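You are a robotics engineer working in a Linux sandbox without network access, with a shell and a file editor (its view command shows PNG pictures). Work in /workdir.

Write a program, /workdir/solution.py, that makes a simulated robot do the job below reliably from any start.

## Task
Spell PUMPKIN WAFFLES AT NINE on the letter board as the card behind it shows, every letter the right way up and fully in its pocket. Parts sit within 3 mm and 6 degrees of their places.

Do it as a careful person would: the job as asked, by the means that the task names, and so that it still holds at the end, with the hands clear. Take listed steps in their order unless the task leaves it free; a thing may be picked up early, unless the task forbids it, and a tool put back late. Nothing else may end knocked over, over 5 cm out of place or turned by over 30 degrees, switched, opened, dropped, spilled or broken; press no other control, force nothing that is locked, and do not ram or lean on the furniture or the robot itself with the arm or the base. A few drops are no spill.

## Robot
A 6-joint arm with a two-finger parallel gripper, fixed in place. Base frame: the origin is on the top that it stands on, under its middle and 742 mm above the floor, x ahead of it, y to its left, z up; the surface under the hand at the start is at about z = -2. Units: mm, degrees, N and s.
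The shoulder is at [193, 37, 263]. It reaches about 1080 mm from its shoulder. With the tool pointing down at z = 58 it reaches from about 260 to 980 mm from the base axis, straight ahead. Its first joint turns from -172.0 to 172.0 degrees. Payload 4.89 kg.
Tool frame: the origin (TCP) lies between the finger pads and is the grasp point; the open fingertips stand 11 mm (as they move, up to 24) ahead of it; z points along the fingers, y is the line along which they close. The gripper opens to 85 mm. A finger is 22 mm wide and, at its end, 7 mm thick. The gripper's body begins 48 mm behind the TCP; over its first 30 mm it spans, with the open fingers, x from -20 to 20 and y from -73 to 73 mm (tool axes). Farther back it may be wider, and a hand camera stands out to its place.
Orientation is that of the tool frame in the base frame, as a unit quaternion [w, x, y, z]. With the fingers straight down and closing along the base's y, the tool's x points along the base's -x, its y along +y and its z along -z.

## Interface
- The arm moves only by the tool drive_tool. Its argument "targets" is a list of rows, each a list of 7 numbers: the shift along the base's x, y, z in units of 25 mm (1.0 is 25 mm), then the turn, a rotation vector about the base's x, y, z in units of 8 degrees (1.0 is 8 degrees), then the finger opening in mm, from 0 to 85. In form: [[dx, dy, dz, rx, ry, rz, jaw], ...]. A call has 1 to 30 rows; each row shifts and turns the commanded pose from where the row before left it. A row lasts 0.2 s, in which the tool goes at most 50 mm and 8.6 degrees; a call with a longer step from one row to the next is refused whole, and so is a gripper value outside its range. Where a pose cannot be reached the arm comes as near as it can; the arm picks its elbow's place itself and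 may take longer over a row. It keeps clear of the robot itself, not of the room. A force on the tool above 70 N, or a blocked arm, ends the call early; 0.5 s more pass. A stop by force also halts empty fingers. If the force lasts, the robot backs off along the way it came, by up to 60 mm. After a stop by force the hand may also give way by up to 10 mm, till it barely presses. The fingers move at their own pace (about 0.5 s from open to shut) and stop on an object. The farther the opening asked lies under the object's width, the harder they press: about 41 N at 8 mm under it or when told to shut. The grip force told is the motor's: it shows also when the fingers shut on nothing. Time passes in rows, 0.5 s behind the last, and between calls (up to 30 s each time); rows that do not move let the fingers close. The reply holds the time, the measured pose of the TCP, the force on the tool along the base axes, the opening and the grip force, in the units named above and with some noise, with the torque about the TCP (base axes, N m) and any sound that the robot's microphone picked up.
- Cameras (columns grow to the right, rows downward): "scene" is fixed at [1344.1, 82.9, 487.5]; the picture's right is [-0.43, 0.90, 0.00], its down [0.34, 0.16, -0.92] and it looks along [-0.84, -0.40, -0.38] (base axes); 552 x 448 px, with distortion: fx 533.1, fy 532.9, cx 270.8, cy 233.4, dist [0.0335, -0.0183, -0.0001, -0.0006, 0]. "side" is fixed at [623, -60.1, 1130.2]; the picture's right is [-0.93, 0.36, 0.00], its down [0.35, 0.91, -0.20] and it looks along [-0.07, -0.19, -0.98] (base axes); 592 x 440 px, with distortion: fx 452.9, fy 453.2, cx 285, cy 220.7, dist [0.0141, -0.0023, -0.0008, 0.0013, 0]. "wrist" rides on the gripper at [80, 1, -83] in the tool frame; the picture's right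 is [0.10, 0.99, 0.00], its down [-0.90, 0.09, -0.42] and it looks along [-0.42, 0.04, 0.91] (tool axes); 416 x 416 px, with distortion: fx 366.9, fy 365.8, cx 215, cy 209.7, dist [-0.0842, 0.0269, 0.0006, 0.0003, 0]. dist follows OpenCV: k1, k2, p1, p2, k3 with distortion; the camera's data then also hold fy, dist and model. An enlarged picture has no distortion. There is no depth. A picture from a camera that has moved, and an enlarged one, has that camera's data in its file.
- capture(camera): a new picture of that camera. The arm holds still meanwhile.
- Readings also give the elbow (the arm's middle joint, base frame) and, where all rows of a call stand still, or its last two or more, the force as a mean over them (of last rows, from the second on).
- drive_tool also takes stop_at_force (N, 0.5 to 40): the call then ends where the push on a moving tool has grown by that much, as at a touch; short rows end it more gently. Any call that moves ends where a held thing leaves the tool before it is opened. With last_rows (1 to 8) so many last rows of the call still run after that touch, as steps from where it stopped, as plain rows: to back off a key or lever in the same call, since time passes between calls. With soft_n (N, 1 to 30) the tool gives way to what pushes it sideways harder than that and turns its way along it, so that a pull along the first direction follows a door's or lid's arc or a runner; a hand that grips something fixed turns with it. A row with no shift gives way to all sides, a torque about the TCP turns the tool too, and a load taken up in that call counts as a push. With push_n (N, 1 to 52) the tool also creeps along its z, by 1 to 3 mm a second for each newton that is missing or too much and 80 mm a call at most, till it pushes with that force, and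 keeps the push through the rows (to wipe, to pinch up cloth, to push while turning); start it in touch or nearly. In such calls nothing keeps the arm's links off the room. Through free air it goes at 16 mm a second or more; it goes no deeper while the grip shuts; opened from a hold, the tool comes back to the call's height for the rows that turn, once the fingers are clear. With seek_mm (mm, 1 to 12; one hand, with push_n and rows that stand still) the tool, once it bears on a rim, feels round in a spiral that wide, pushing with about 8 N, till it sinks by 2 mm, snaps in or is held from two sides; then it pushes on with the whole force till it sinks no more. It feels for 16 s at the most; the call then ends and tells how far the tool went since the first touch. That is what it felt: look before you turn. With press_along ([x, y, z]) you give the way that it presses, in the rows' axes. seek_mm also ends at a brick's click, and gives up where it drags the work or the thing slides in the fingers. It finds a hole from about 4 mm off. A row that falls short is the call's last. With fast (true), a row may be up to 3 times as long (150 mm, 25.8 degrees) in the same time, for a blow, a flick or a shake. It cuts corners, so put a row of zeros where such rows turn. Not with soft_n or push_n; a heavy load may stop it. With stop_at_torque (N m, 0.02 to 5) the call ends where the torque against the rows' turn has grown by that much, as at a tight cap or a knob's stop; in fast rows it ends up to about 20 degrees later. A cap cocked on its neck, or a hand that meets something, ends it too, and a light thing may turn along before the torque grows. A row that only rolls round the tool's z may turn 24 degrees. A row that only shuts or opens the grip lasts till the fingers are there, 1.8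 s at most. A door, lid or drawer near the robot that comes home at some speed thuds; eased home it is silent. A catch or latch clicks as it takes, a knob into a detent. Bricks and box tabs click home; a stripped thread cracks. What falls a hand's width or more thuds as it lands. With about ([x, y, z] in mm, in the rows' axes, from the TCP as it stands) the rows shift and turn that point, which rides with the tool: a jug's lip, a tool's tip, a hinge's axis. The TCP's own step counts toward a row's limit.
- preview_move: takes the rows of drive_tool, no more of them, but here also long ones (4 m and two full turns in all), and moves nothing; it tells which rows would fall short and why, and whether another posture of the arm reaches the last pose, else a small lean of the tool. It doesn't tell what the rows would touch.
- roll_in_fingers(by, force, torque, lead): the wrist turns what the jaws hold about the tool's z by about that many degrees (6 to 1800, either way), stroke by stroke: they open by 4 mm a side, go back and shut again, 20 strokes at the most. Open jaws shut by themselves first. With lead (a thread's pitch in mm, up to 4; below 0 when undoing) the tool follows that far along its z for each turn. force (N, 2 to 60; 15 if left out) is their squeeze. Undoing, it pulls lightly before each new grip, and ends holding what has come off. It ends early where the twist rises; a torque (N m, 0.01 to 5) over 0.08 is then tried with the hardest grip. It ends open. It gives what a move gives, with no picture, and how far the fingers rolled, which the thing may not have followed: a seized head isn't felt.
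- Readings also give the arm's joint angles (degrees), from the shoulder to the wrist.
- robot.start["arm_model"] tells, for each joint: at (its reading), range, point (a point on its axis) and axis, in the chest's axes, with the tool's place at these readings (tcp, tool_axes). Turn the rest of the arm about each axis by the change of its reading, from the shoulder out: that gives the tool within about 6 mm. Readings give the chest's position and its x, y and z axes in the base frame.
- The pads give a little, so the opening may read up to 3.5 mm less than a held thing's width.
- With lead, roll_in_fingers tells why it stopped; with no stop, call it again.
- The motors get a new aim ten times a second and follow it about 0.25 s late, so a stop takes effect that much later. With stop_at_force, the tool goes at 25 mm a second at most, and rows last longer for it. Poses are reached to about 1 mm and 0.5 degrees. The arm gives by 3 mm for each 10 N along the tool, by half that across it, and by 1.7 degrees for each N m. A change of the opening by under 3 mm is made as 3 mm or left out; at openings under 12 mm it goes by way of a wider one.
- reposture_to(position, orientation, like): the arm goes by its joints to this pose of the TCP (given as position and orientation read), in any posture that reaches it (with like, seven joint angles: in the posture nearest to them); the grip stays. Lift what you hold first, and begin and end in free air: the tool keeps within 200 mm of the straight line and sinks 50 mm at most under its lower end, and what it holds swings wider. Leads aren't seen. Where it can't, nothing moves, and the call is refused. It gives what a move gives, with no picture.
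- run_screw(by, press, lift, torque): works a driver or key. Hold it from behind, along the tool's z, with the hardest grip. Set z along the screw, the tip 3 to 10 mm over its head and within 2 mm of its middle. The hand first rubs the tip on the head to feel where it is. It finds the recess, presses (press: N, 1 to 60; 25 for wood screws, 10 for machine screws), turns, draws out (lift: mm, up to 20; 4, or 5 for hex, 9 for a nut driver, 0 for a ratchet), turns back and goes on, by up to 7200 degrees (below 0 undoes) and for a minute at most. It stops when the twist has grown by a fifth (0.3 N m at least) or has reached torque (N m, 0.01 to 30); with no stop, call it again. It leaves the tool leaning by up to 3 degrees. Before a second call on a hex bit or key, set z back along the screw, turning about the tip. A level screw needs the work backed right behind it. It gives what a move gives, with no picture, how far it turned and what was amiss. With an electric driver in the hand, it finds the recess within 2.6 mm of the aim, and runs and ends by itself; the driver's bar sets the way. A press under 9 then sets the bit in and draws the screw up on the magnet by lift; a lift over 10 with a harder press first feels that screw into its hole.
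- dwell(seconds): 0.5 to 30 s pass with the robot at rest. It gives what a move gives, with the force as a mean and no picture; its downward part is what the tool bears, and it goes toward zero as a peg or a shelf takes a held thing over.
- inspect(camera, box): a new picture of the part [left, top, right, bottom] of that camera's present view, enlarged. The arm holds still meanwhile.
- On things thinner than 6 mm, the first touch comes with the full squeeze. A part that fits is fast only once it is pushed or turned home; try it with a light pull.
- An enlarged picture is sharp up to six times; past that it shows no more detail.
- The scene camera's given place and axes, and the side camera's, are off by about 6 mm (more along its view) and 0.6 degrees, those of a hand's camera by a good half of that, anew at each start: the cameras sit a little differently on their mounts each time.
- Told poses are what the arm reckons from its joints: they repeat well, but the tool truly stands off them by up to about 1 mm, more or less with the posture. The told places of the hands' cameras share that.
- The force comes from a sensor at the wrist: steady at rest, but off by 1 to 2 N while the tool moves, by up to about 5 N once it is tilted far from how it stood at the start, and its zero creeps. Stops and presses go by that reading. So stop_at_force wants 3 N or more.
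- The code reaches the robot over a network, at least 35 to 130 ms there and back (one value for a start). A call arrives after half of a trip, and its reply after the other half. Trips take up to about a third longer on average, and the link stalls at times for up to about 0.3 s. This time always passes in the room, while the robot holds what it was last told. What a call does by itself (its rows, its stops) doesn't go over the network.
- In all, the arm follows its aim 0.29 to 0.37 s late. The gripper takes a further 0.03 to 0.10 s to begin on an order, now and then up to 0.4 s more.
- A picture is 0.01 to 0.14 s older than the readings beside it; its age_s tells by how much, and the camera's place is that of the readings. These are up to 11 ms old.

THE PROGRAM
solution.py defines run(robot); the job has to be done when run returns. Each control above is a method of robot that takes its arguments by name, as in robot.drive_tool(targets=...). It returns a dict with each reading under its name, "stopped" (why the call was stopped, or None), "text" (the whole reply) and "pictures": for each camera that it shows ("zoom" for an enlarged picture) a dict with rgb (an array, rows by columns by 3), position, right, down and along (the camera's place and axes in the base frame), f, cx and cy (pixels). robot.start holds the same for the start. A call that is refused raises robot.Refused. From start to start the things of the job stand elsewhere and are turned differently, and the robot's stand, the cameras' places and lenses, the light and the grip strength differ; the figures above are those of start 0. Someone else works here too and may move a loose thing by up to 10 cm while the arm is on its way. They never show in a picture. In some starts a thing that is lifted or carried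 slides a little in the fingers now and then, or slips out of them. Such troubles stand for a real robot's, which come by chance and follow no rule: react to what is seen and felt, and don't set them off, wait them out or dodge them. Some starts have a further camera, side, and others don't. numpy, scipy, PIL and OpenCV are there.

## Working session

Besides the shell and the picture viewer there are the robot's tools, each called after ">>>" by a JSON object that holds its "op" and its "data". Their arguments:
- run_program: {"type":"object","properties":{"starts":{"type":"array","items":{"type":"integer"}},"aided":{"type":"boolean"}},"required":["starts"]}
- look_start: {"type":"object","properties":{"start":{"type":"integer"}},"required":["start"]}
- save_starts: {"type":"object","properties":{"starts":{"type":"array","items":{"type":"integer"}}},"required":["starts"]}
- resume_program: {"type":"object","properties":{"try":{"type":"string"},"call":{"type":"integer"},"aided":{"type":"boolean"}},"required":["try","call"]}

Start 0 reads:
clock: 0.0
position: [315.5, -415.9, 270.8]
orientation: [0.0, 0.0, 1.0, 0.0]
force: [0.0, 0.0, 0.0]
moment: [0.0, 0.0, 0.0]
grip_width: 85.1
grip_force: 0.2
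joint angles: [-74.4, 2.5, 0.0, 114.0, 116.6, 90.0, -74.4]
elbow: [72.0, -16.2, 688.0]
chest position: [0.0, -0.1, 263.3]
chest axes: [[1.0, -0.0002, 0.0], [0.0002, 1.0, 0.0], [0.0, 0.0, 1.0]]
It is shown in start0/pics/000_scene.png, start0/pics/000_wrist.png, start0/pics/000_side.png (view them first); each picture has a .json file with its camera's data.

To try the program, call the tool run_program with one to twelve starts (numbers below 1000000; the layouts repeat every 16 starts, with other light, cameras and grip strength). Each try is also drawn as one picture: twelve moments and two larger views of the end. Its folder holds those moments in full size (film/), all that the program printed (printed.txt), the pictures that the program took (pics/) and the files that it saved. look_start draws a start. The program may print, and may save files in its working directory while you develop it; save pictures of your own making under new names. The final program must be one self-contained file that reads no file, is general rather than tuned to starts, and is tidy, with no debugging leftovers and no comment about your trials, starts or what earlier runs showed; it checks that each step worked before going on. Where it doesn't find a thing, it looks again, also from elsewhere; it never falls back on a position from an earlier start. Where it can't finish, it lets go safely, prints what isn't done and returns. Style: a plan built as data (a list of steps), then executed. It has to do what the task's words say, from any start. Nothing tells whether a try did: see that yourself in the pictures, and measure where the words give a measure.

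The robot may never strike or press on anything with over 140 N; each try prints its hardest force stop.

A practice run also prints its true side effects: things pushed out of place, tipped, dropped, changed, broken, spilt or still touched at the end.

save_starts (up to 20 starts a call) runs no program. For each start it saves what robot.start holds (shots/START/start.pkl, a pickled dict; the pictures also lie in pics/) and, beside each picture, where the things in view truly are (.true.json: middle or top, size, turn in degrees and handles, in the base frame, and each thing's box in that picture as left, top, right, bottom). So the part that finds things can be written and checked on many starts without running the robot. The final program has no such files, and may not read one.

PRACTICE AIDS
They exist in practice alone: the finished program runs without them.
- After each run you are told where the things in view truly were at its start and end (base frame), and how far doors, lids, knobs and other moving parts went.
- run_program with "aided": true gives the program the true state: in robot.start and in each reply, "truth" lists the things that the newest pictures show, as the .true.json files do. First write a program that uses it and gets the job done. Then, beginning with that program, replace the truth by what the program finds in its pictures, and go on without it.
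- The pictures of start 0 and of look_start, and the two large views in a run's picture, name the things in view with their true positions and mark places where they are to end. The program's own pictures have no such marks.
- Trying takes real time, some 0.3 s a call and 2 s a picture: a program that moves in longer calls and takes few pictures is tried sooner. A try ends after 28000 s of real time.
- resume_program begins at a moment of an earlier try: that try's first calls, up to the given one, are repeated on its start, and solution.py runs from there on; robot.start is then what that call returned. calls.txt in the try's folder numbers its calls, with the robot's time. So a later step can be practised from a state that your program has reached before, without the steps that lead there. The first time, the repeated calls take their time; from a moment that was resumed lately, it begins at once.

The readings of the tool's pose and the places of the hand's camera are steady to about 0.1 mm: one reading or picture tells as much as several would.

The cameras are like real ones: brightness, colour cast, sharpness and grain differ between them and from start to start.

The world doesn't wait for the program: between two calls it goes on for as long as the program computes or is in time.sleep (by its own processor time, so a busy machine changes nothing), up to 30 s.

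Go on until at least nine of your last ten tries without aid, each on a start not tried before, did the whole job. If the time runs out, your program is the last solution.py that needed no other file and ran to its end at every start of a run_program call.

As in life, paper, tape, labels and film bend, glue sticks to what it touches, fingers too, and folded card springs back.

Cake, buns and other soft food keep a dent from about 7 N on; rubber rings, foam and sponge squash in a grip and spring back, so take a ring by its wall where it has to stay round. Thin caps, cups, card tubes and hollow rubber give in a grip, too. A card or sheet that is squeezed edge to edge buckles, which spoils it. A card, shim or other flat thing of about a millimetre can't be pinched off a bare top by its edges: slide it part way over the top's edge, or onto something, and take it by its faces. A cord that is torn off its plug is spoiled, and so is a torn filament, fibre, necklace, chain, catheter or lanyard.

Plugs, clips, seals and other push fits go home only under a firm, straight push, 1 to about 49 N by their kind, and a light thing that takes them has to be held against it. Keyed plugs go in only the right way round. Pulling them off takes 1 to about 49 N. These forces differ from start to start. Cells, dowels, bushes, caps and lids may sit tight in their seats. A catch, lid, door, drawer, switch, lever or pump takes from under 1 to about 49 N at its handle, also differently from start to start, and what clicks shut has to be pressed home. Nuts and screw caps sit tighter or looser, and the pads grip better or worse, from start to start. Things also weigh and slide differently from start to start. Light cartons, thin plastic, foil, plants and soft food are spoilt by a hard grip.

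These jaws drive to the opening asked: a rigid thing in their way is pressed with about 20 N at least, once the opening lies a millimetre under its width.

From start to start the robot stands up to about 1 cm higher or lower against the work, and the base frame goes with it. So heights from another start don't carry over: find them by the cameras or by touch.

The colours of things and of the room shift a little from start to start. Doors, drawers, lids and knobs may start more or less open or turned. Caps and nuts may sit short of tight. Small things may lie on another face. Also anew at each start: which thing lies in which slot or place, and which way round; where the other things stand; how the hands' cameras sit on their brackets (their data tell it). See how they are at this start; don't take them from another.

```bash
cd /workdir; ls -laR . | head -50; cat start0/pics/*.json; nproc; free -g; python3 -V; pip list 2>/dev/null | head -50
```

```text
.:
total 16
drwxr-xr-x  4 agent agent 4096 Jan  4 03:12 .
drwxr-xr-x 22 root  root  4096 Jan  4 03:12 ..
drwxr-xr-x  2 agent agent 4096 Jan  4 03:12 pics
drwxr-xr-x  3 agent agent 4096 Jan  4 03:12 start0

./pics:
total 8
drwxr-xr-x 2 agent agent 4096 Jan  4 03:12 .
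drwxr-xr-x 4 agent agent 4096 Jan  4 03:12 ..

./start0:
total 12
drwxr-xr-x 3 agent agent 4096 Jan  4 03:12 .
drwxr-xr-x 4 agent agent 4096 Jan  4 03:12 ..
drwxr-xr-x 2 agent agent 4096 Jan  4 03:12 pics

./start0/pics:
total 1112
drwxr-xr-x 2 agent agent   4096 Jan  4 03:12 .
drwxr-xr-x 3 agent agent   4096 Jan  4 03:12 ..
-rw-r--r-- 1 agent agent    275 Jan  1  1970 000_scene.json
-rw-r--r-- 1 agent agent 414851 Jan  1  1970 000_scene.png
-rw-r--r-- 1 agent agent    275 Jan  1  1970 000_side.json
-rw-r--r-- 1 agent agent 448424 Jan  1  1970 000_side.png
-rw-r--r-- 1 agent agent    273 Jan  1  1970 000_wrist.json
-rw-r--r-- 1 agent agent 246951 Jan  1  1970 000_wrist.png
{"position": [1344.1, 82.9, 487.5], "right": [-0.4287, 0.9034, 0.0], "down": [0.3439, 0.1632, -0.9247], "along": [-0.8354, -0.3964, -0.3807], "f": 533.1, "cx": 270.8, "cy": 233.4, "fy": 532.9, "dist": [0.0335, -0.0183, -0.0001, -0.0006, 0], "model": "radial", "age_s": 0.056}{"position": [623.0, -60.1, 1130.2], "right": [-0.9329, 0.3601, 0.0], "down": [0.3529, 0.9143, -0.1986], "along": [-0.0715, -0.1853, -0.9801], "f": 452.9, "cx": 285.0, "cy": 220.7, "fy": 453.2, "dist": [0.0141, -0.0023, -0.0008, 0.0013, 0], "model": "radial", "age_s": 0.034}{"position": [235.6, -413.8, 353.1], "right": [-0.1007, 0.995, -0.0034], "down": [0.9001, 0.0926, 0.4255], "along": [0.4237, 0.0397, -0.905], "f": 366.9, "cx": 215.0, "cy": 209.7, "fy": 365.8, "dist": [-0.0842, 0.0269, 0.0006, 0.0003, 0], "model": "radial", "age_s": 0.043}2
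               total        used        free      shared  buff/cache   available
Mem:               3           0           3           0           0           3
Swap:              0           0           0
Python 3.13.15
```

View /workdir/start0/pics/000_scene.png

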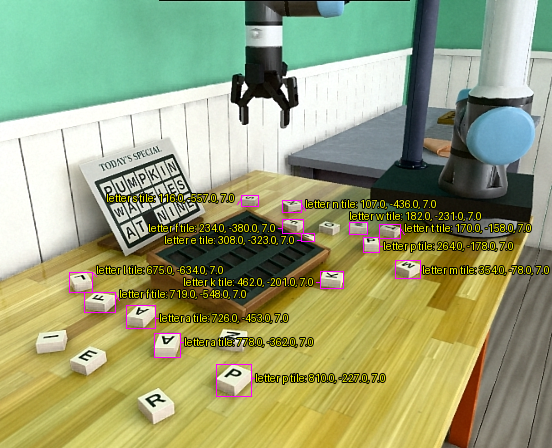

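View /workdir/start0/pics/000_wrist.png

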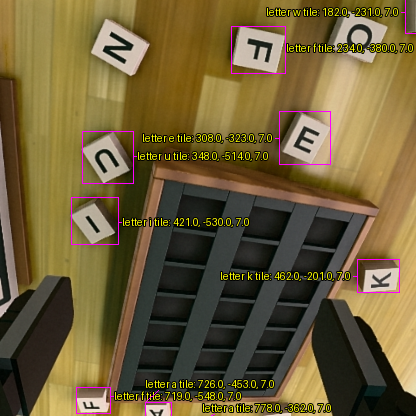

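View /workdir/start0/pics/000_side.png

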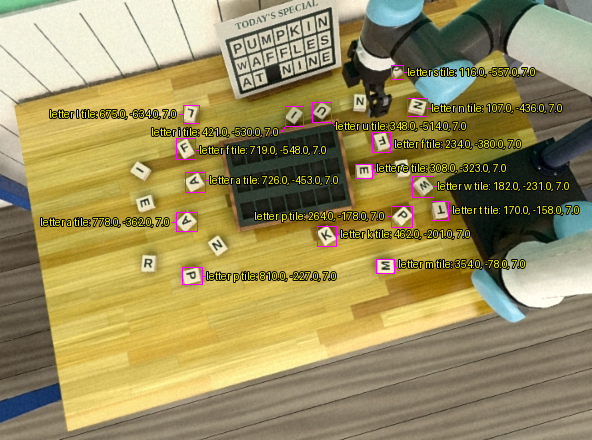

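>>> {"op": "save_starts", "data": {"starts": [0,1,2,3,4,5,6,7,8,9,10,11,12,13,14,15]}}

```text
shots/0: start.pkl, pics/000_scene.true.json, pics/000_wrist.true.json, pics/000_side.true.json
shots/1: start.pkl, pics/000_scene.true.json, pics/000_wrist.true.json, pics/000_side.true.json
shots/2: start.pkl, pics/000_scene.true.json, pics/000_wrist.true.json, pics/000_side.true.json
shots/3: start.pkl, pics/000_scene.true.json, pics/000_wrist.true.json, pics/000_side.true.json
shots/4: start.pkl, pics/000_scene.true.json, pics/000_wrist.true.json, pics/000_side.true.json
shots/5: start.pkl, pics/000_scene.true.json, pics/000_wrist.true.json, pics/000_side.true.json
shots/6: start.pkl, pics/000_scene.true.json, pics/000_wrist.true.json, pics/000_side.true.json
shots/7: start.pkl, pics/000_scene.true.json, pics/000_wrist.true.json, pics/000_side.true.json
shots/8: start.pkl, pics/000_scene.true.json, pics/000_wrist.true.json, pics/000_side.true.json
shots/9: start.pkl, pics/000_scene.true.json, pics/000_wrist.true.json, pics/000_side.true.json
shots/10: start.pkl, pics/000_scene.true.json, pics/000_wrist.true.json, pics/000_side.true.json
shots/11: start.pkl, pics/000_scene.true.json, pics/000_wrist.true.json, pics/000_side.true.json
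shots/12: start.pkl, pics/000_scene.true.json, pics/000_wrist.true.json, pics/000_side.true.json
shots/13: start.pkl, pics/000_scene.true.json, pics/000_wrist.true.json, pics/000_side.true.json
shots/14: start.pkl, pics/000_scene.true.json, pics/000_wrist.true.json, pics/000_side.true.json
shots/15: start.pkl, pics/000_scene.true.json, pics/000_wrist.true.json, pics/000_side.true.json
```

View /workdir/dev/m_scene0.png

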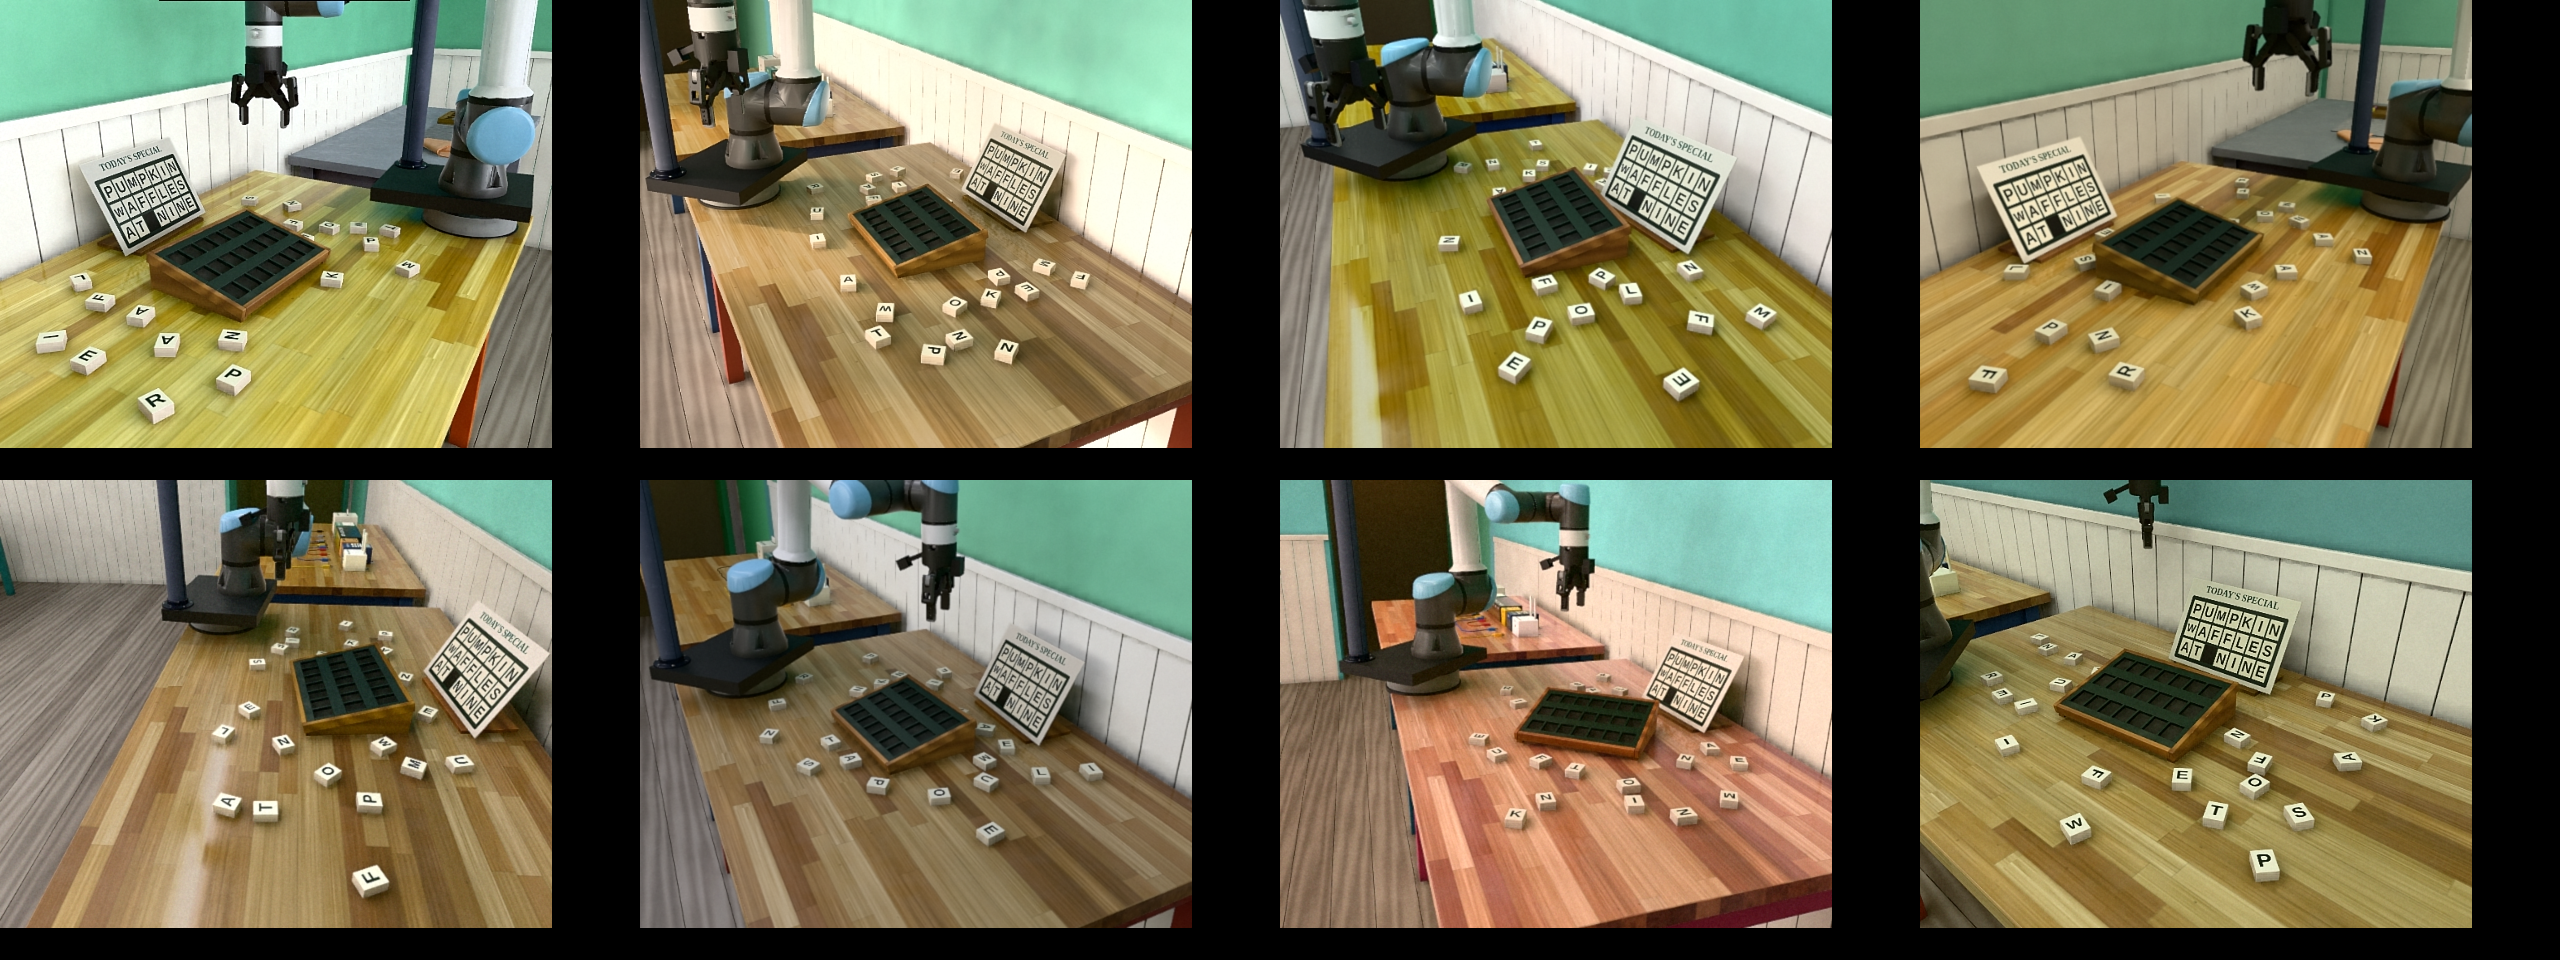

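View /workdir/dev/m_scene1.png

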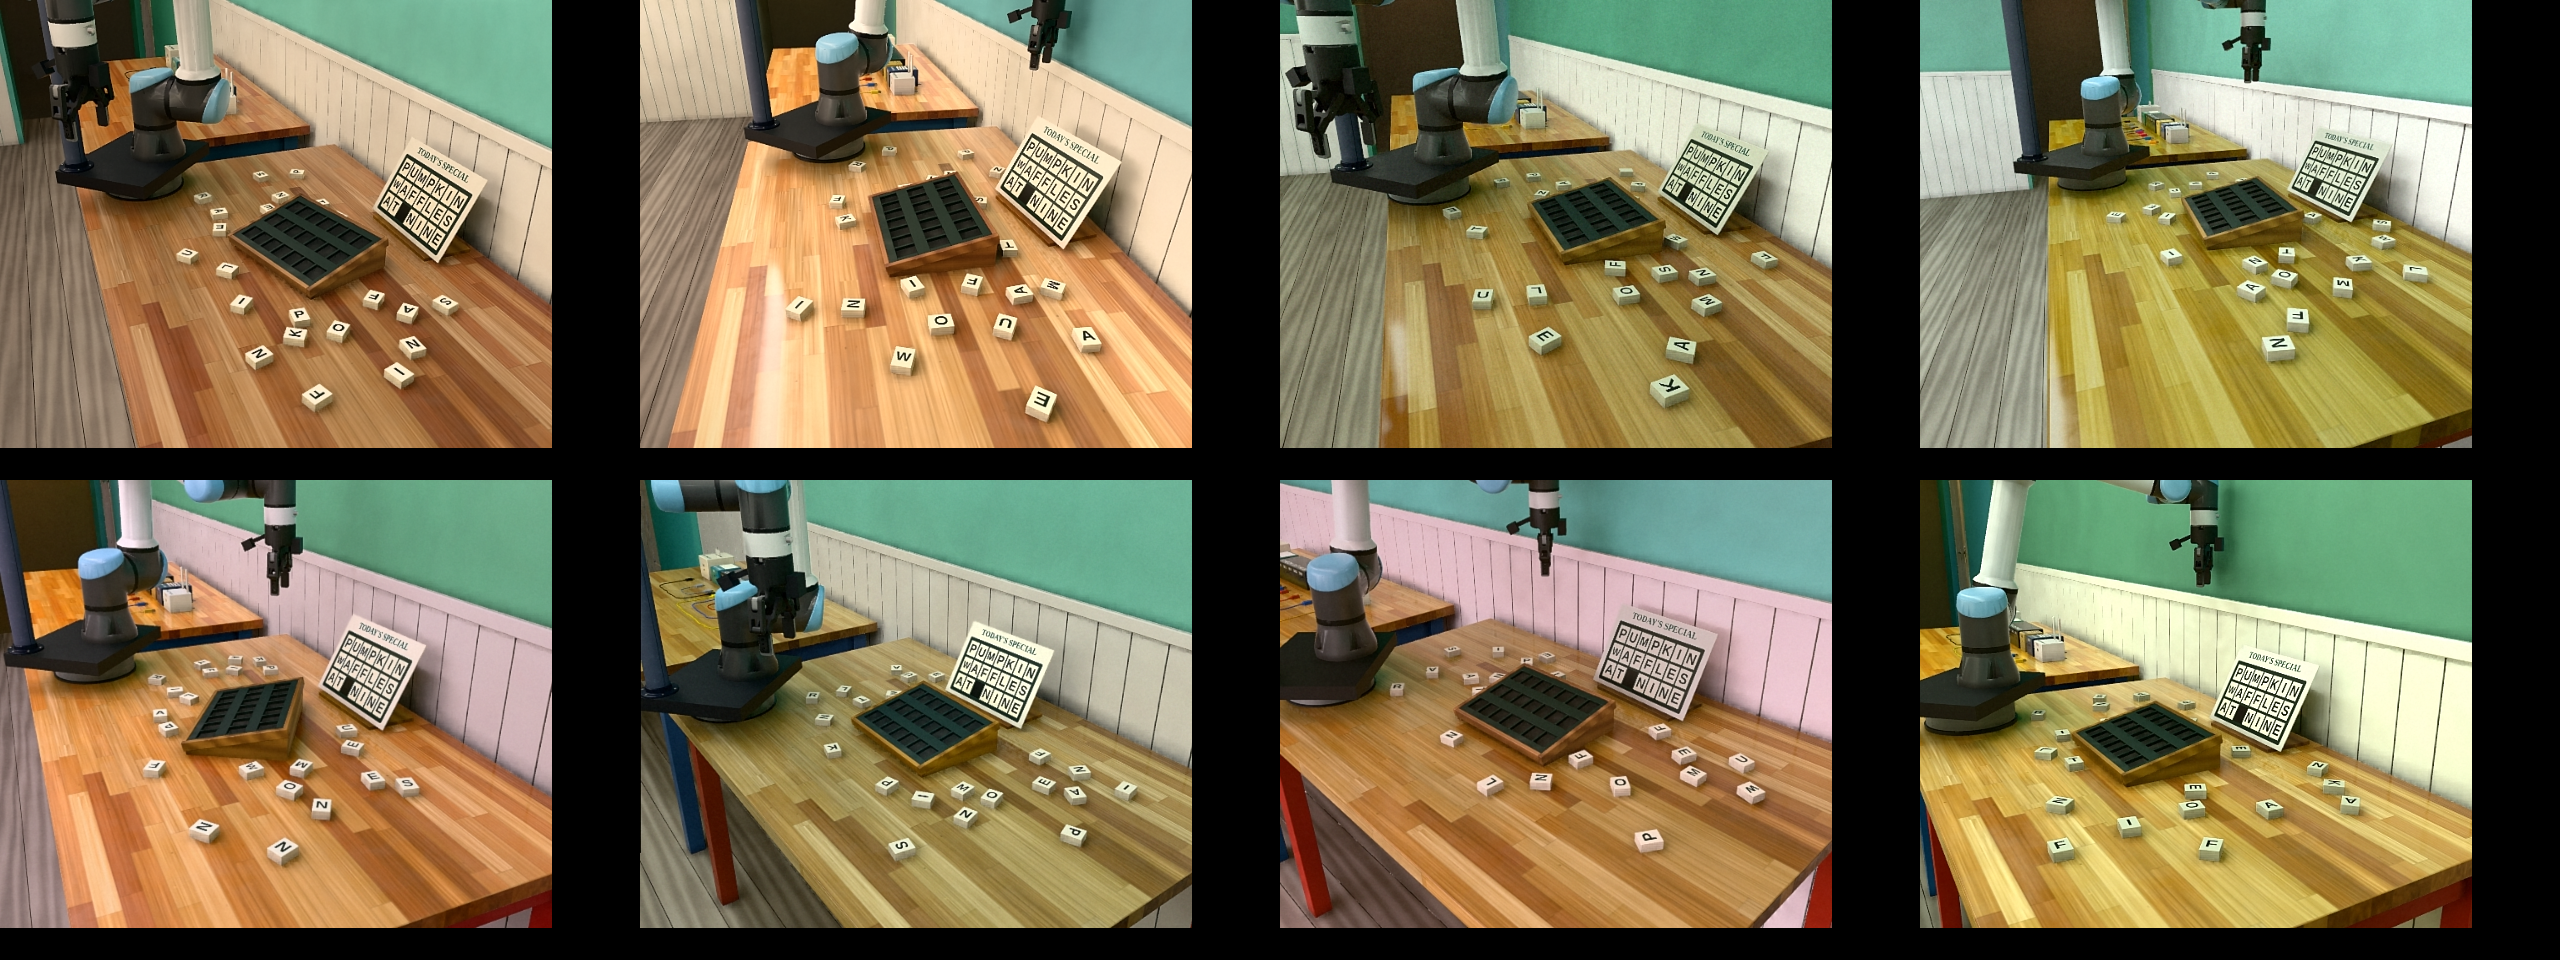

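View /workdir/dev/m_side0.png

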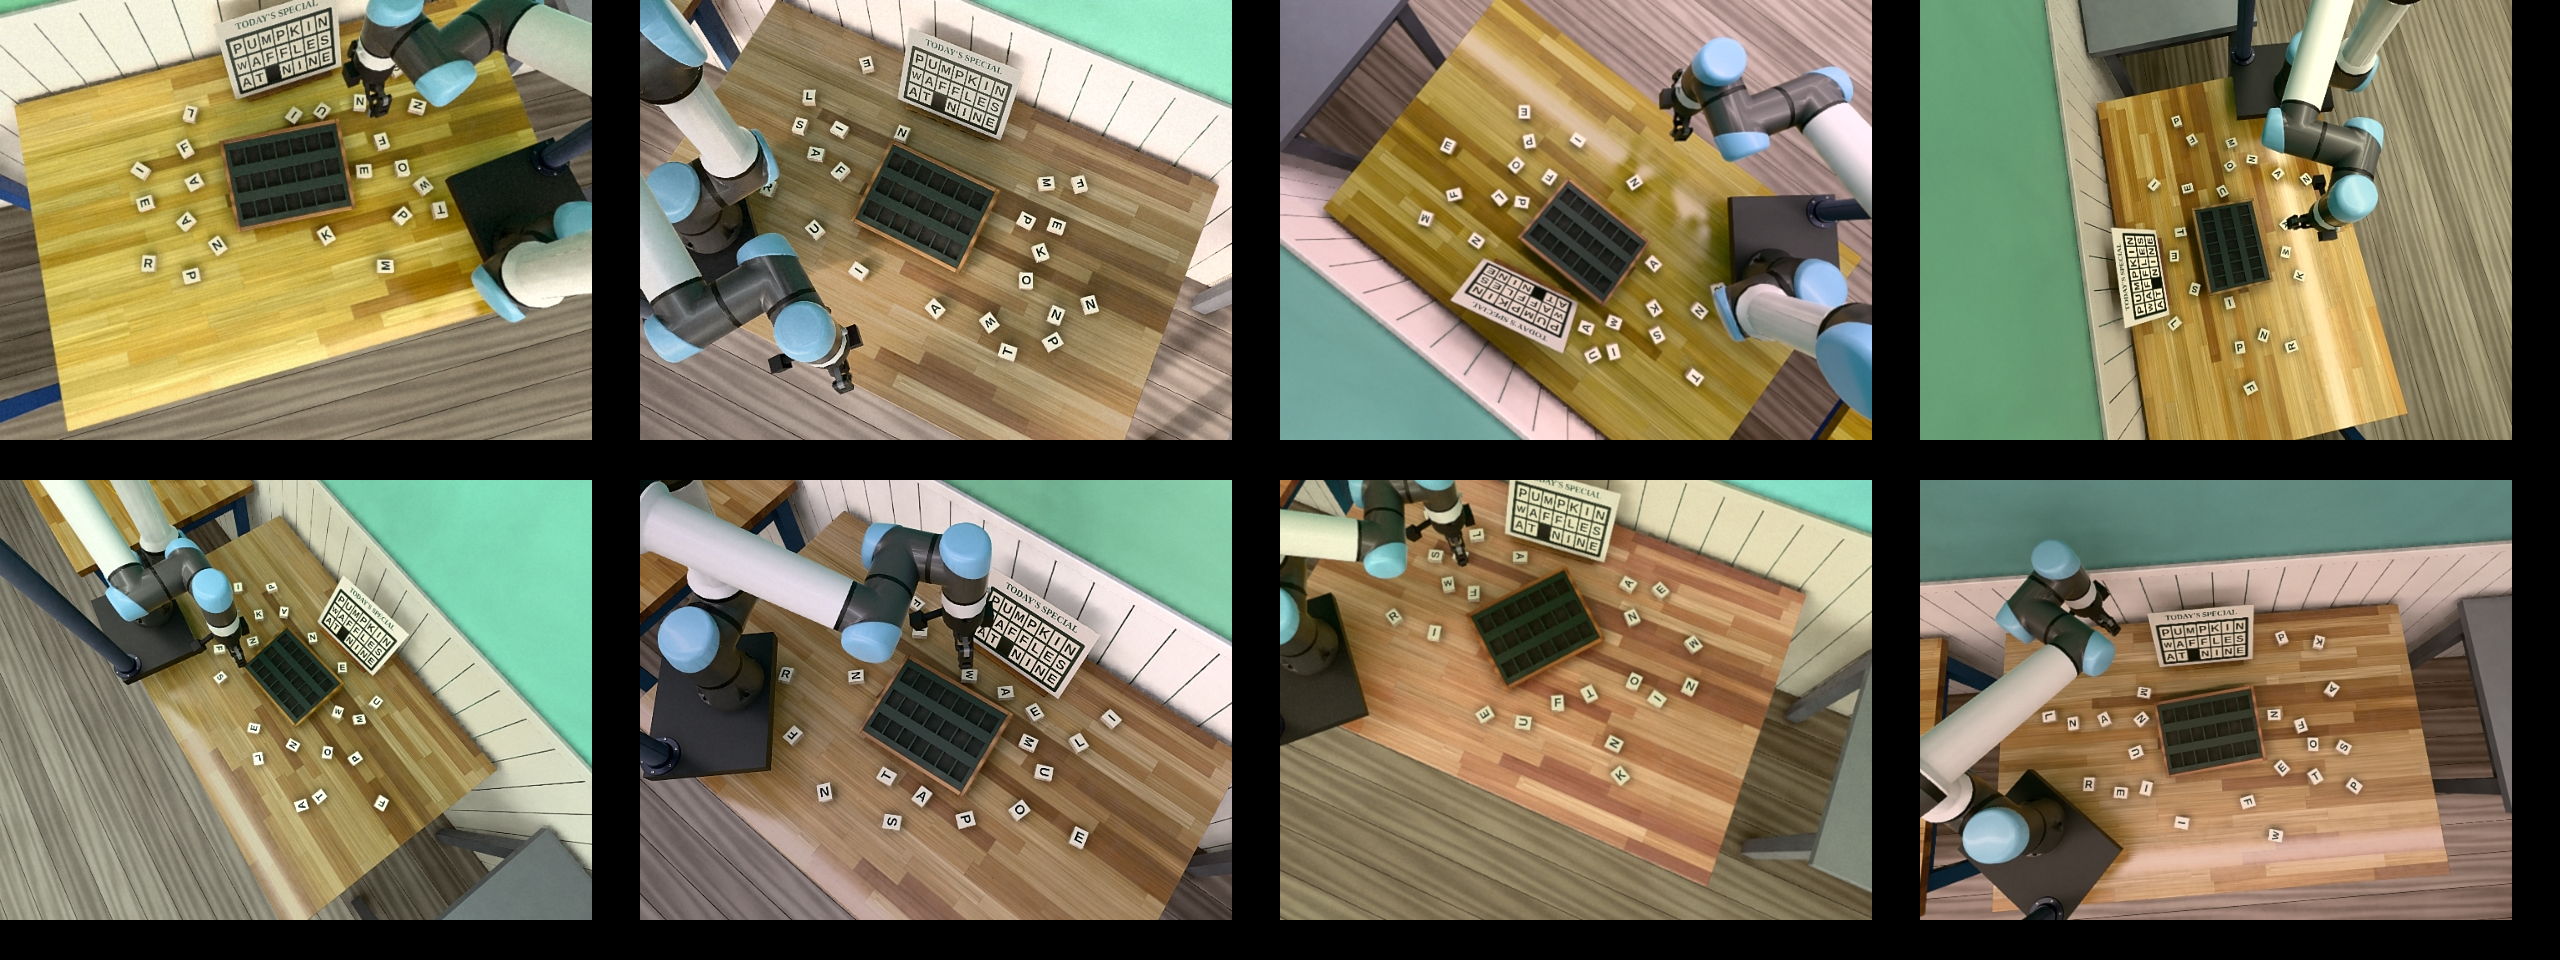

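View /workdir/dev/m_side1.png

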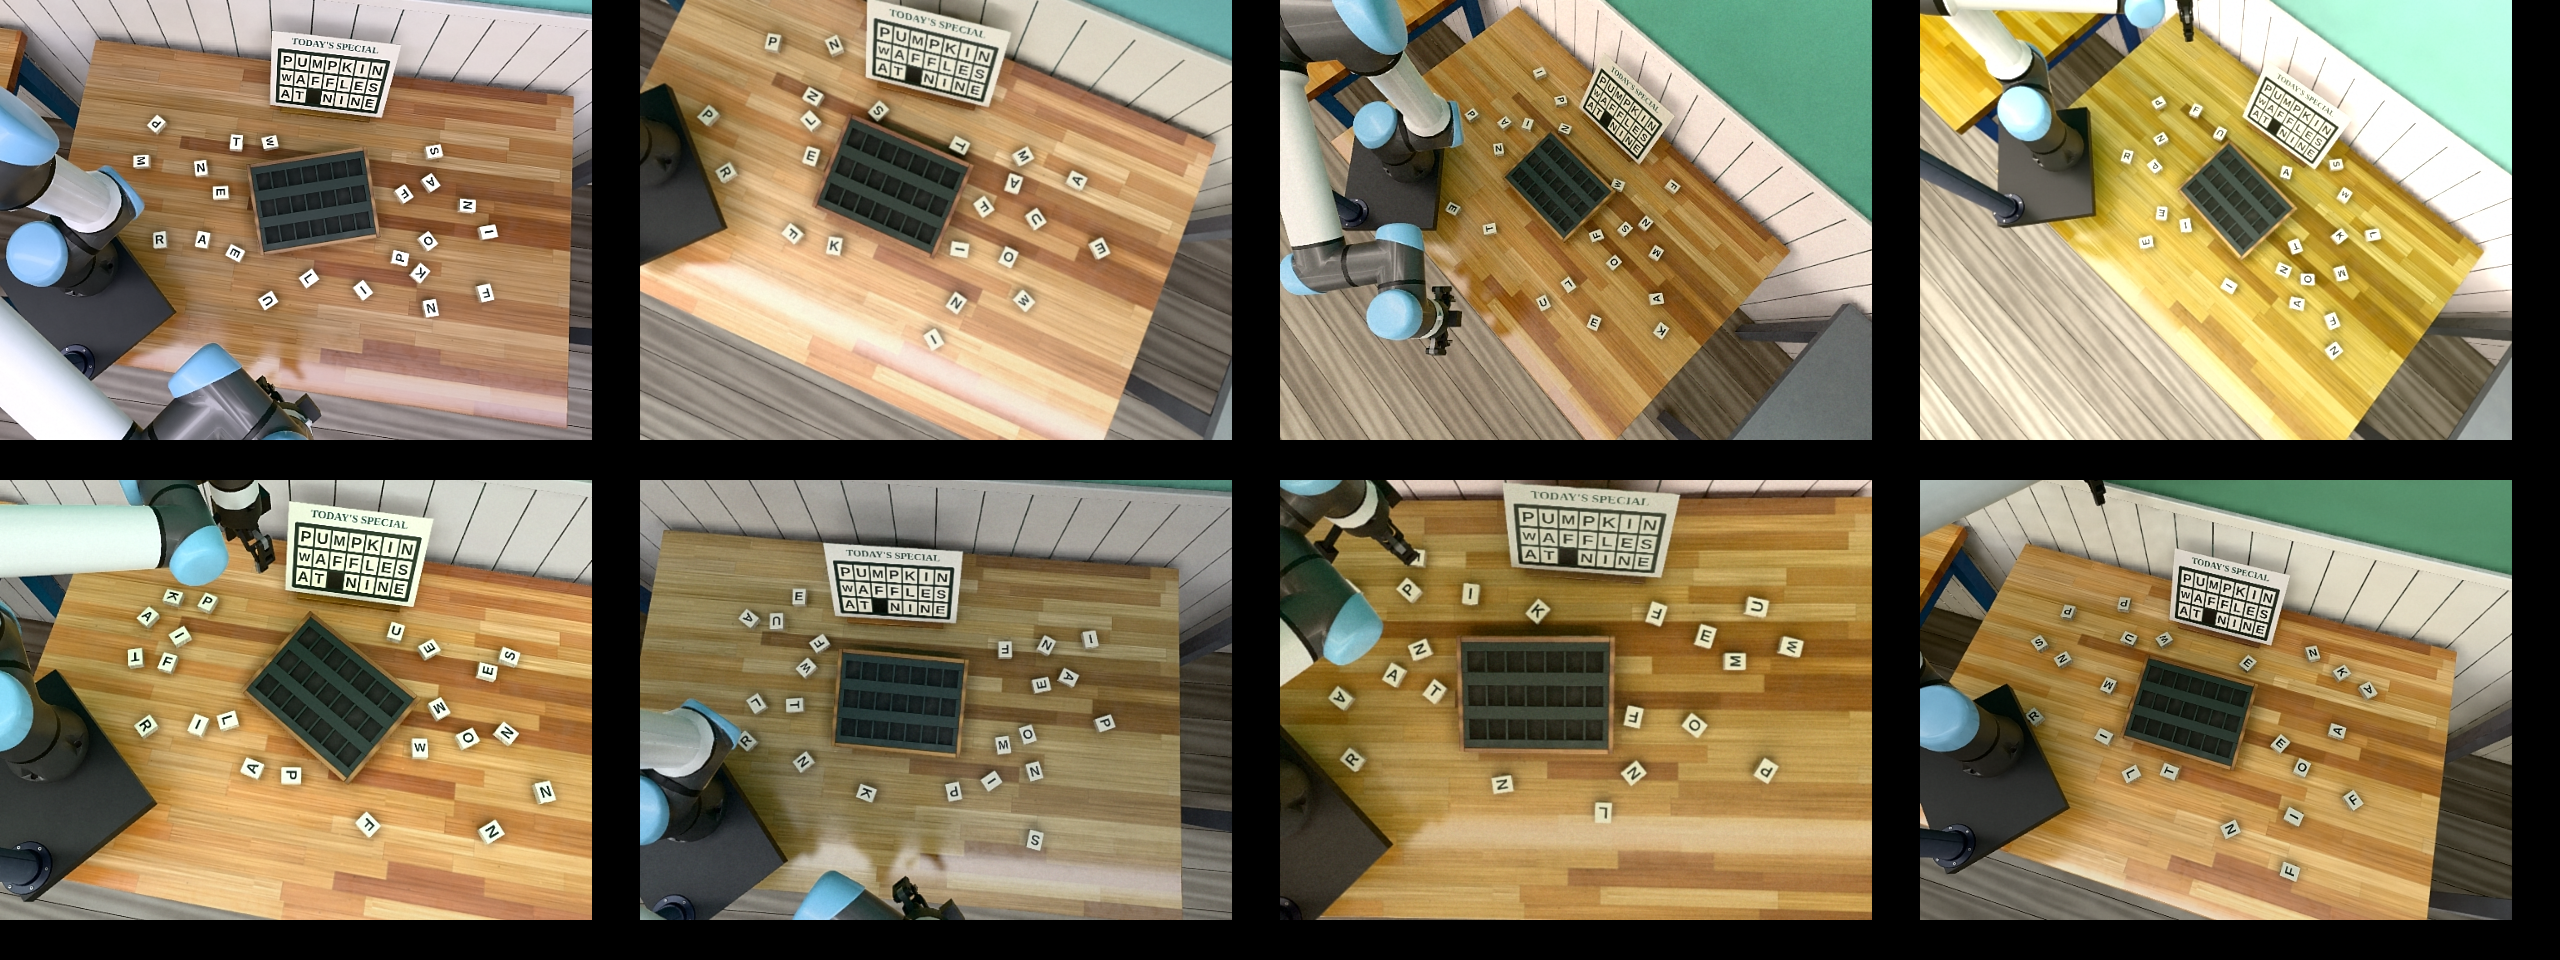

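```bash
cd /workdir; python3 -c "
import json,glob,numpy as np
for i in range(16):
    T={}
    for f in glob.glob(f'shots/{i}/pics/*.true.json'):
        j=json.load(open(f))
        for t in j['things']:
            T[(t['name'],tuple(t['centre']))]=t
    print(i,len(T),set(tuple(t['size']) for t in T.values()),set(tuple(t.get('foot_top_z',[])) for t in T.values()), set(t['tilt'] for t in T.values()))
    print('   ',' '.join(f\"{k[0].split()[1] if 'tile' in k[0] else k[0]}({k[1][0]:.0f},{k[1][1]:.0f};r{np.hypot(*k[1][:2]):.0f})\" for k in T))
"
```

```text
0 16 {(32.0, 40.0, 18.0)} {(-2.0, 16.0)} {0}
    p(810,-227;r841) u(348,-514;r621) m(354,-78;r362) p(264,-178;r318) k(462,-201;r504) i(421,-530;r677) n(107,-436;r449) w(182,-231;r294) a(778,-362;r858) f(719,-548;r904) f(234,-380;r446) l(675,-634;r926) e(308,-323;r446) s(116,-557;r569) a(726,-453;r856) t(170,-158;r232)
1 16 {(32.0, 40.0, 18.0)} {(-7.0, 11.0)} {0}
    p(784,-220;r814) u(276,-63;r283) m(870,-143;r882) p(730,-522;r897) k(786,-309;r845) i(414,182;r452) n(566,115;r578) w(605,-429;r742) a(493,-354;r607) f(381,66;r387) f(950,-174;r966) l(365,301;r473) e(850,-259;r889) s(318,227;r391) a(336,135;r362) t(620,-508;r802)
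2 16 {(32.0, 40.0, 18.0)} {(-5.0, 13.0)} {0}
    p(700,-398;r805) u(529,221;r573) m(1004,-177;r1019) p(725,-219;r757) k(350,93;r362) i(470,212;r516) n(223,102;r245) w(467,131;r485) a(348,-34;r350) f(922,-245;r954) f(643,-291;r706) l(789,-234;r823) e(939,-389;r1016) s(345,168;r384) a(546,144;r565) t(244,285;r375)
3 16 {(32.0, 40.0, 18.0)} {(-8.0, 10.0)} {0}
    p(102,-441;r453) u(393,-292;r490) m(209,-241;r319) p(940,-286;r983) k(723,-52;r725) i(343,-542;r641) n(379,20;r380) w(637,-90;r643) a(537,-76;r542) f(183,-389;r430) f(1069,-265;r1101) l(841,-501;r979) e(612,-486;r781) s(734,-423;r847) a(347,-81;r356) t(529,-458;r700)
4 16 {(32.0, 40.0, 18.0)} {(-7.0, 11.0)} {0}
    p(508,-45;r510) u(626,-646;r900) m(540,-674;r864) p(458,-784;r908) k(409,-134;r430) i(389,14;r389) n(291,-647;r709) w(487,-615;r784) a(225,-834;r864) f(460,-946;r1052) f(214,-197;r291) l(166,-634;r655) e(586,-476;r755) s(171,-305;r350) a(502,-168;r529) t(290,-837;r886)
5 16 {(32.0, 40.0, 18.0)} {(-7.0, 11.0)} {0}
    p(262,269;r376) u(780,-262;r823) m(755,-185;r777) p(581,-355;r681) k(376,104;r390) i(971,-142;r981) n(338,35;r340) w(631,11;r631) a(486,-292;r567) f(509,244;r564) f(180,-112;r212) l(877,-197;r899) e(783,-108;r790) s(413,-345;r538) a(717,-47;r719) t(406,-237;r470)
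6 16 {(32.0, 40.0, 18.0)} {(-8.0, 10.0)} {0}
    p(504,170;r532) u(510,-353;r620) m(1017,-307;r1062) p(465,329;r570) k(697,-570;r900) i(864,-416;r959) n(712,-488;r863) w(444,98;r455) a(919,-78;r922) f(613,-334;r698) f(503,46;r505) l(568,219;r609) e(422,-298;r517) s(437,196;r479) a(662,108;r671) t(701,-340;r779)
7 16 {(32.0, 40.0, 18.0)} {(-4.0, 14.0)} {0}
    p(942,-185;r960) u(367,-56;r371) m(525,47;r527) p(697,-634;r942) k(1005,-289;r1046) i(306,-151;r341) n(313,155;r349) w(437,-534;r690) a(901,-412;r991) f(462,-413;r620) f(746,-403;r848) l(283,230;r365) e(605,-433;r744) s(772,-545;r945) a(383,88;r393) t(647,-527;r834)
8 16 {(32.0, 40.0, 18.0)} {(-5.0, 13.0)} {0}
    p(392,221;r450) u(331,-327;r465) m(300,162;r341) p(653,-455;r796) k(667,-514;r842) i(869,-546;r1026) n(409,49;r412) w(592,-11;r592) a(844,-359;r917) f(757,-651;r998) f(771,-338;r842) l(444,-350;r565) e(341,-183;r387) s(908,-302;r957) a(298,-104;r316) t(525,46;r527)
9 16 {(32.0, 40.0, 18.0)} {(-9.0, 9.0)} {0}
    p(392,172;r428) u(787,-467;r915) m(822,-322;r883) p(185,67;r197) k(340,-338;r479) i(463,-621;r775) n(542,-567;r784) w(684,-624;r926) a(776,-372;r861) f(263,-273;r379) f(690,-393;r794) l(402,-44;r404) e(892,-587;r1068) s(557,-87;r564) a(912,-423;r1005) t(698,-239;r738)
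10 16 {(32.0, 40.0, 18.0)} {(-4.0, 14.0)} {0}
    p(213,219;r305) u(475,-427;r639) m(827,-272;r871) p(523,276;r591) k(827,-508;r971) i(409,183;r448) n(800,-175;r819) w(714,-42;r715) a(819,-414;r918) f(896,-48;r897) f(640,-216;r675) l(551,-372;r665) e(628,-485;r793) s(732,-194;r757) a(329,188;r379) t(298,-194;r356)
11 16 {(32.0, 40.0, 18.0)} {(-3.0, 15.0)} {0}
    p(366,171;r404) u(557,30;r558) m(853,-477;r977) p(331,-57;r336) k(874,-366;r948) i(514,-468;r695) n(684,-443;r815) w(919,-238;r949) a(705,-545;r891) f(796,-607;r1001) f(488,125;r504) l(976,-375;r1046) e(281,-302;r413) s(914,-132;r923) a(749,-137;r761) t(733,-378;r825)
12 16 {(32.0, 40.0, 18.0)} {(-6.0, 12.0)} {0}
    p(496,112;r508) u(775,-224;r807) m(719,-418;r832) p(385,-325;r504) k(443,175;r476) i(397,82;r405) n(755,-684;r1019) w(626,-454;r773) a(370,170;r407) f(438,-499;r664) f(338,46;r341) l(358,-147;r387) e(862,-425;r961) s(926,-432;r1022) a(334,-262;r424) t(291,102;r308)
13 16 {(32.0, 40.0, 18.0)} {(-3.0, 15.0)} {0}
    p(527,-313;r613) u(421,275;r503) m(685,-296;r746) p(912,-397;r995) k(361,-196;r411) i(613,-346;r704) n(707,-387;r806) w(414,135;r435) a(370,321;r490) f(474,166;r502) f(832,-114;r840) l(270,132;r301) e(848,-236;r880) s(612,-508;r795) a(913,-260;r949) t(341,75;r349)
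14 16 {(32.0, 40.0, 18.0)} {(-4.0, 14.0)} {0}
    p(504,135;r522) u(974,-375;r1044) m(869,-423;r966) p(761,-617;r980) k(660,-79;r665) i(415,220;r470) n(572,-443;r723) w(966,-478;r1078) a(363,33;r364) f(649,-363;r744) f(826,-247;r862) l(475,-457;r659) e(559,175;r586) s(280,223;r358) a(253,74;r264) t(400,-49;r403)
15 16 {(32.0, 40.0, 18.0)} {(-9.0, 9.0)} {0}
    p(366,313;r482) u(476,146;r498) m(362,46;r365) p(516,255;r576) k(924,-247;r956) i(288,-77;r298) n(289,181;r341) w(559,93;r567) a(954,-325;r1008) f(514,-593;r785) f(740,-538;r915) l(304,-201;r364) e(668,-328;r744) s(255,260;r364) a(813,-375;r895) t(388,-245;r459)
```

>>> {"op": "look_start", "data": {"start": 9}}

```text
clock: 0.0
position: [590.6, 148.9, 301.2]
orientation: [-0.001, 0.002, 1.0, 0.001]
force: [0.0, 0.0, 0.0]
moment: [0.0, 0.0, 0.0]
grip_width: 85.1
grip_force: 0.1
joint angles: [1.5, 9.3, 0.0, 101.6, 110.7, 89.9, 1.8]
elbow: [127.8, 8.8, 682.0]
chest position: [0.1, 0.2, 262.9]
chest axes: [[1.0, 0.0, 0.0], [0.0, 1.0, 0.0], [0.0, 0.0, 1.0]]
pictures: runs/002_start9/pics/000_scene.png, runs/002_start9/pics/000_wrist.png, runs/002_start9/pics/000_side.png
```

View /workdir/runs/002_start9/pics/000_side.png

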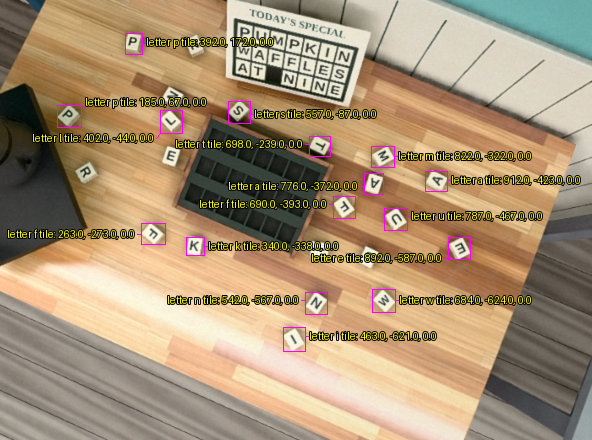

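View /workdir/runs/002_start9/pics/000_wrist.png

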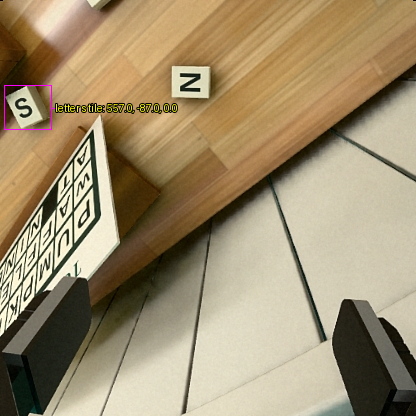

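```bash
cd /workdir; python3 -c "
import json,glob,numpy as np
for i in range(16):
    j=json.load(open(f'shots/{i}/pics/000_wrist.true.json'))
    print(i,list(j.keys()),[(t['name'].replace('letter ','').replace(' tile',''),'box' in t) for t in j['things']])
"; ls -R runs | head
```

```text
0 ['time_s', 'things'] [('p', False), ('u', True), ('m', False), ('p', False), ('k', True), ('i', True), ('n', False), ('w', True), ('a', True), ('f', True), ('f', True), ('l', False), ('e', True), ('s', False), ('a', True), ('t', False)]
1 ['time_s', 'things'] [('p', True), ('u', False), ('m', True), ('p', True), ('k', True), ('i', False), ('n', False), ('w', True), ('a', True), ('f', False), ('f', False), ('l', False), ('e', True), ('s', False), ('a', False), ('t', True)]
2 ['time_s', 'things'] [('p', True), ('u', False), ('m', False), ('p', True), ('k', False), ('i', False), ('n', False), ('w', False), ('a', False), ('f', True), ('f', True), ('l', True), ('e', False), ('s', False), ('a', False), ('t', False)]
3 ['time_s', 'things'] [('p', False), ('u', False), ('m', False), ('p', True), ('k', True), ('i', False), ('n', False), ('w', True), ('a', True), ('f', False), ('f', True), ('l', True), ('e', False), ('s', True), ('a', False), ('t', False)]
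4 ['time_s', 'things'] [('p', False), ('u', False), ('m', True), ('p', False), ('k', True), ('i', False), ('n', True), ('w', True), ('a', False), ('f', False), ('f', True), ('l', False), ('e', True), ('s', True), ('a', False), ('t', False)]
5 ['time_s', 'things'] [('p', False), ('u', True), ('m', True), ('p', False), ('k', False), ('i', True), ('n', False), ('w', True), ('a', False), ('f', False), ('f', False), ('l', True), ('e', True), ('s', False), ('a', True), ('t', False)]
6 ['time_s', 'things'] [('p', True), ('u', False), ('m', False), ('p', False), ('k', False), ('i', False), ('n', False), ('w', True), ('a', True), ('f', False), ('f', True), ('l', True), ('e', False), ('s', True), ('a', True), ('t', False)]
7 ['time_s', 'things'] [('p', False), ('u', False), ('m', True), ('p', False), ('k', False), ('i', False), ('n', False), ('w', False), ('a', False), ('f', False), ('f', False), ('l', False), ('e', False), ('s', False), ('a', False), ('t', False)]
8 ['time_s', 'things'] [('p', False), ('u', True), ('m', False), ('p', True), ('k', True), ('i', True), ('n', False), ('w', False), ('a', True), ('f', True), ('f', True), ('l', True), ('e', False), ('s', True), ('a', False), ('t', False)]
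9 ['time_s', 'things'] [('p', False), ('u', False), ('m', False), ('p', False), ('k', False), ('i', False), ('n', False), ('w', False), ('a', False), ('f', False), ('f', False), ('l', False), ('e', False), ('s', True), ('a', False), ('t', False)]
10 ['time_s', 'things'] [('p', False), ('u', True), ('m', False), ('p', False), ('k', False), ('i', False), ('n', False), ('w', False), ('a', False), ('f', False), ('f', False), ('l', True), ('e', True), ('s', False), ('a', False), ('t', False)]
11 ['time_s', 'things'] [('p', True), ('u', True), ('m', False), ('p', False), ('k', False), ('i', False), ('n', False), ('w', False), ('a', False), ('f', False), ('f', True), ('l', False), ('e', False), ('s', False), ('a', True), ('t', False)]
12 ['time_s', 'things'] [('p', True), ('u', True), ('m', False), ('p', False), ('k', False), ('i', False), ('n', False), ('w', False), ('a', False), ('f', False), ('f', False), ('l', False), ('e', False), ('s', False), ('a', False), ('t', False)]
13 ['time_s', 'things'] [('p', True), ('u', False), ('m', True), ('p', True), ('k', True), ('i', True), ('n', True), ('w', False), ('a', False), ('f', False), ('f', True), ('l', False), ('e', True), ('s', True), ('a', True), ('t', False)]
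14 ['time_s', 'things'] [('p', True), ('u', False), ('m', False), ('p', False), ('k', True), ('i', False), ('n', False), ('w', False), ('a', False), ('f', False), ('f', False), ('l', False), ('e', True), ('s', False), ('a', False), ('t', False)]
15 ['time_s', 'things'] [('p', False), ('u', True), ('m', False), ('p', True), ('k', False), ('i', False), ('n', False), ('w', True), ('a', False), ('f', False), ('f', False), ('l', False), ('e', False), ('s', False), ('a', False), ('t', False)]
runs:
002_start9

runs/002_start9:
pics

runs/002_start9/pics:
000_scene.json
000_scene.png
000_side.json
```

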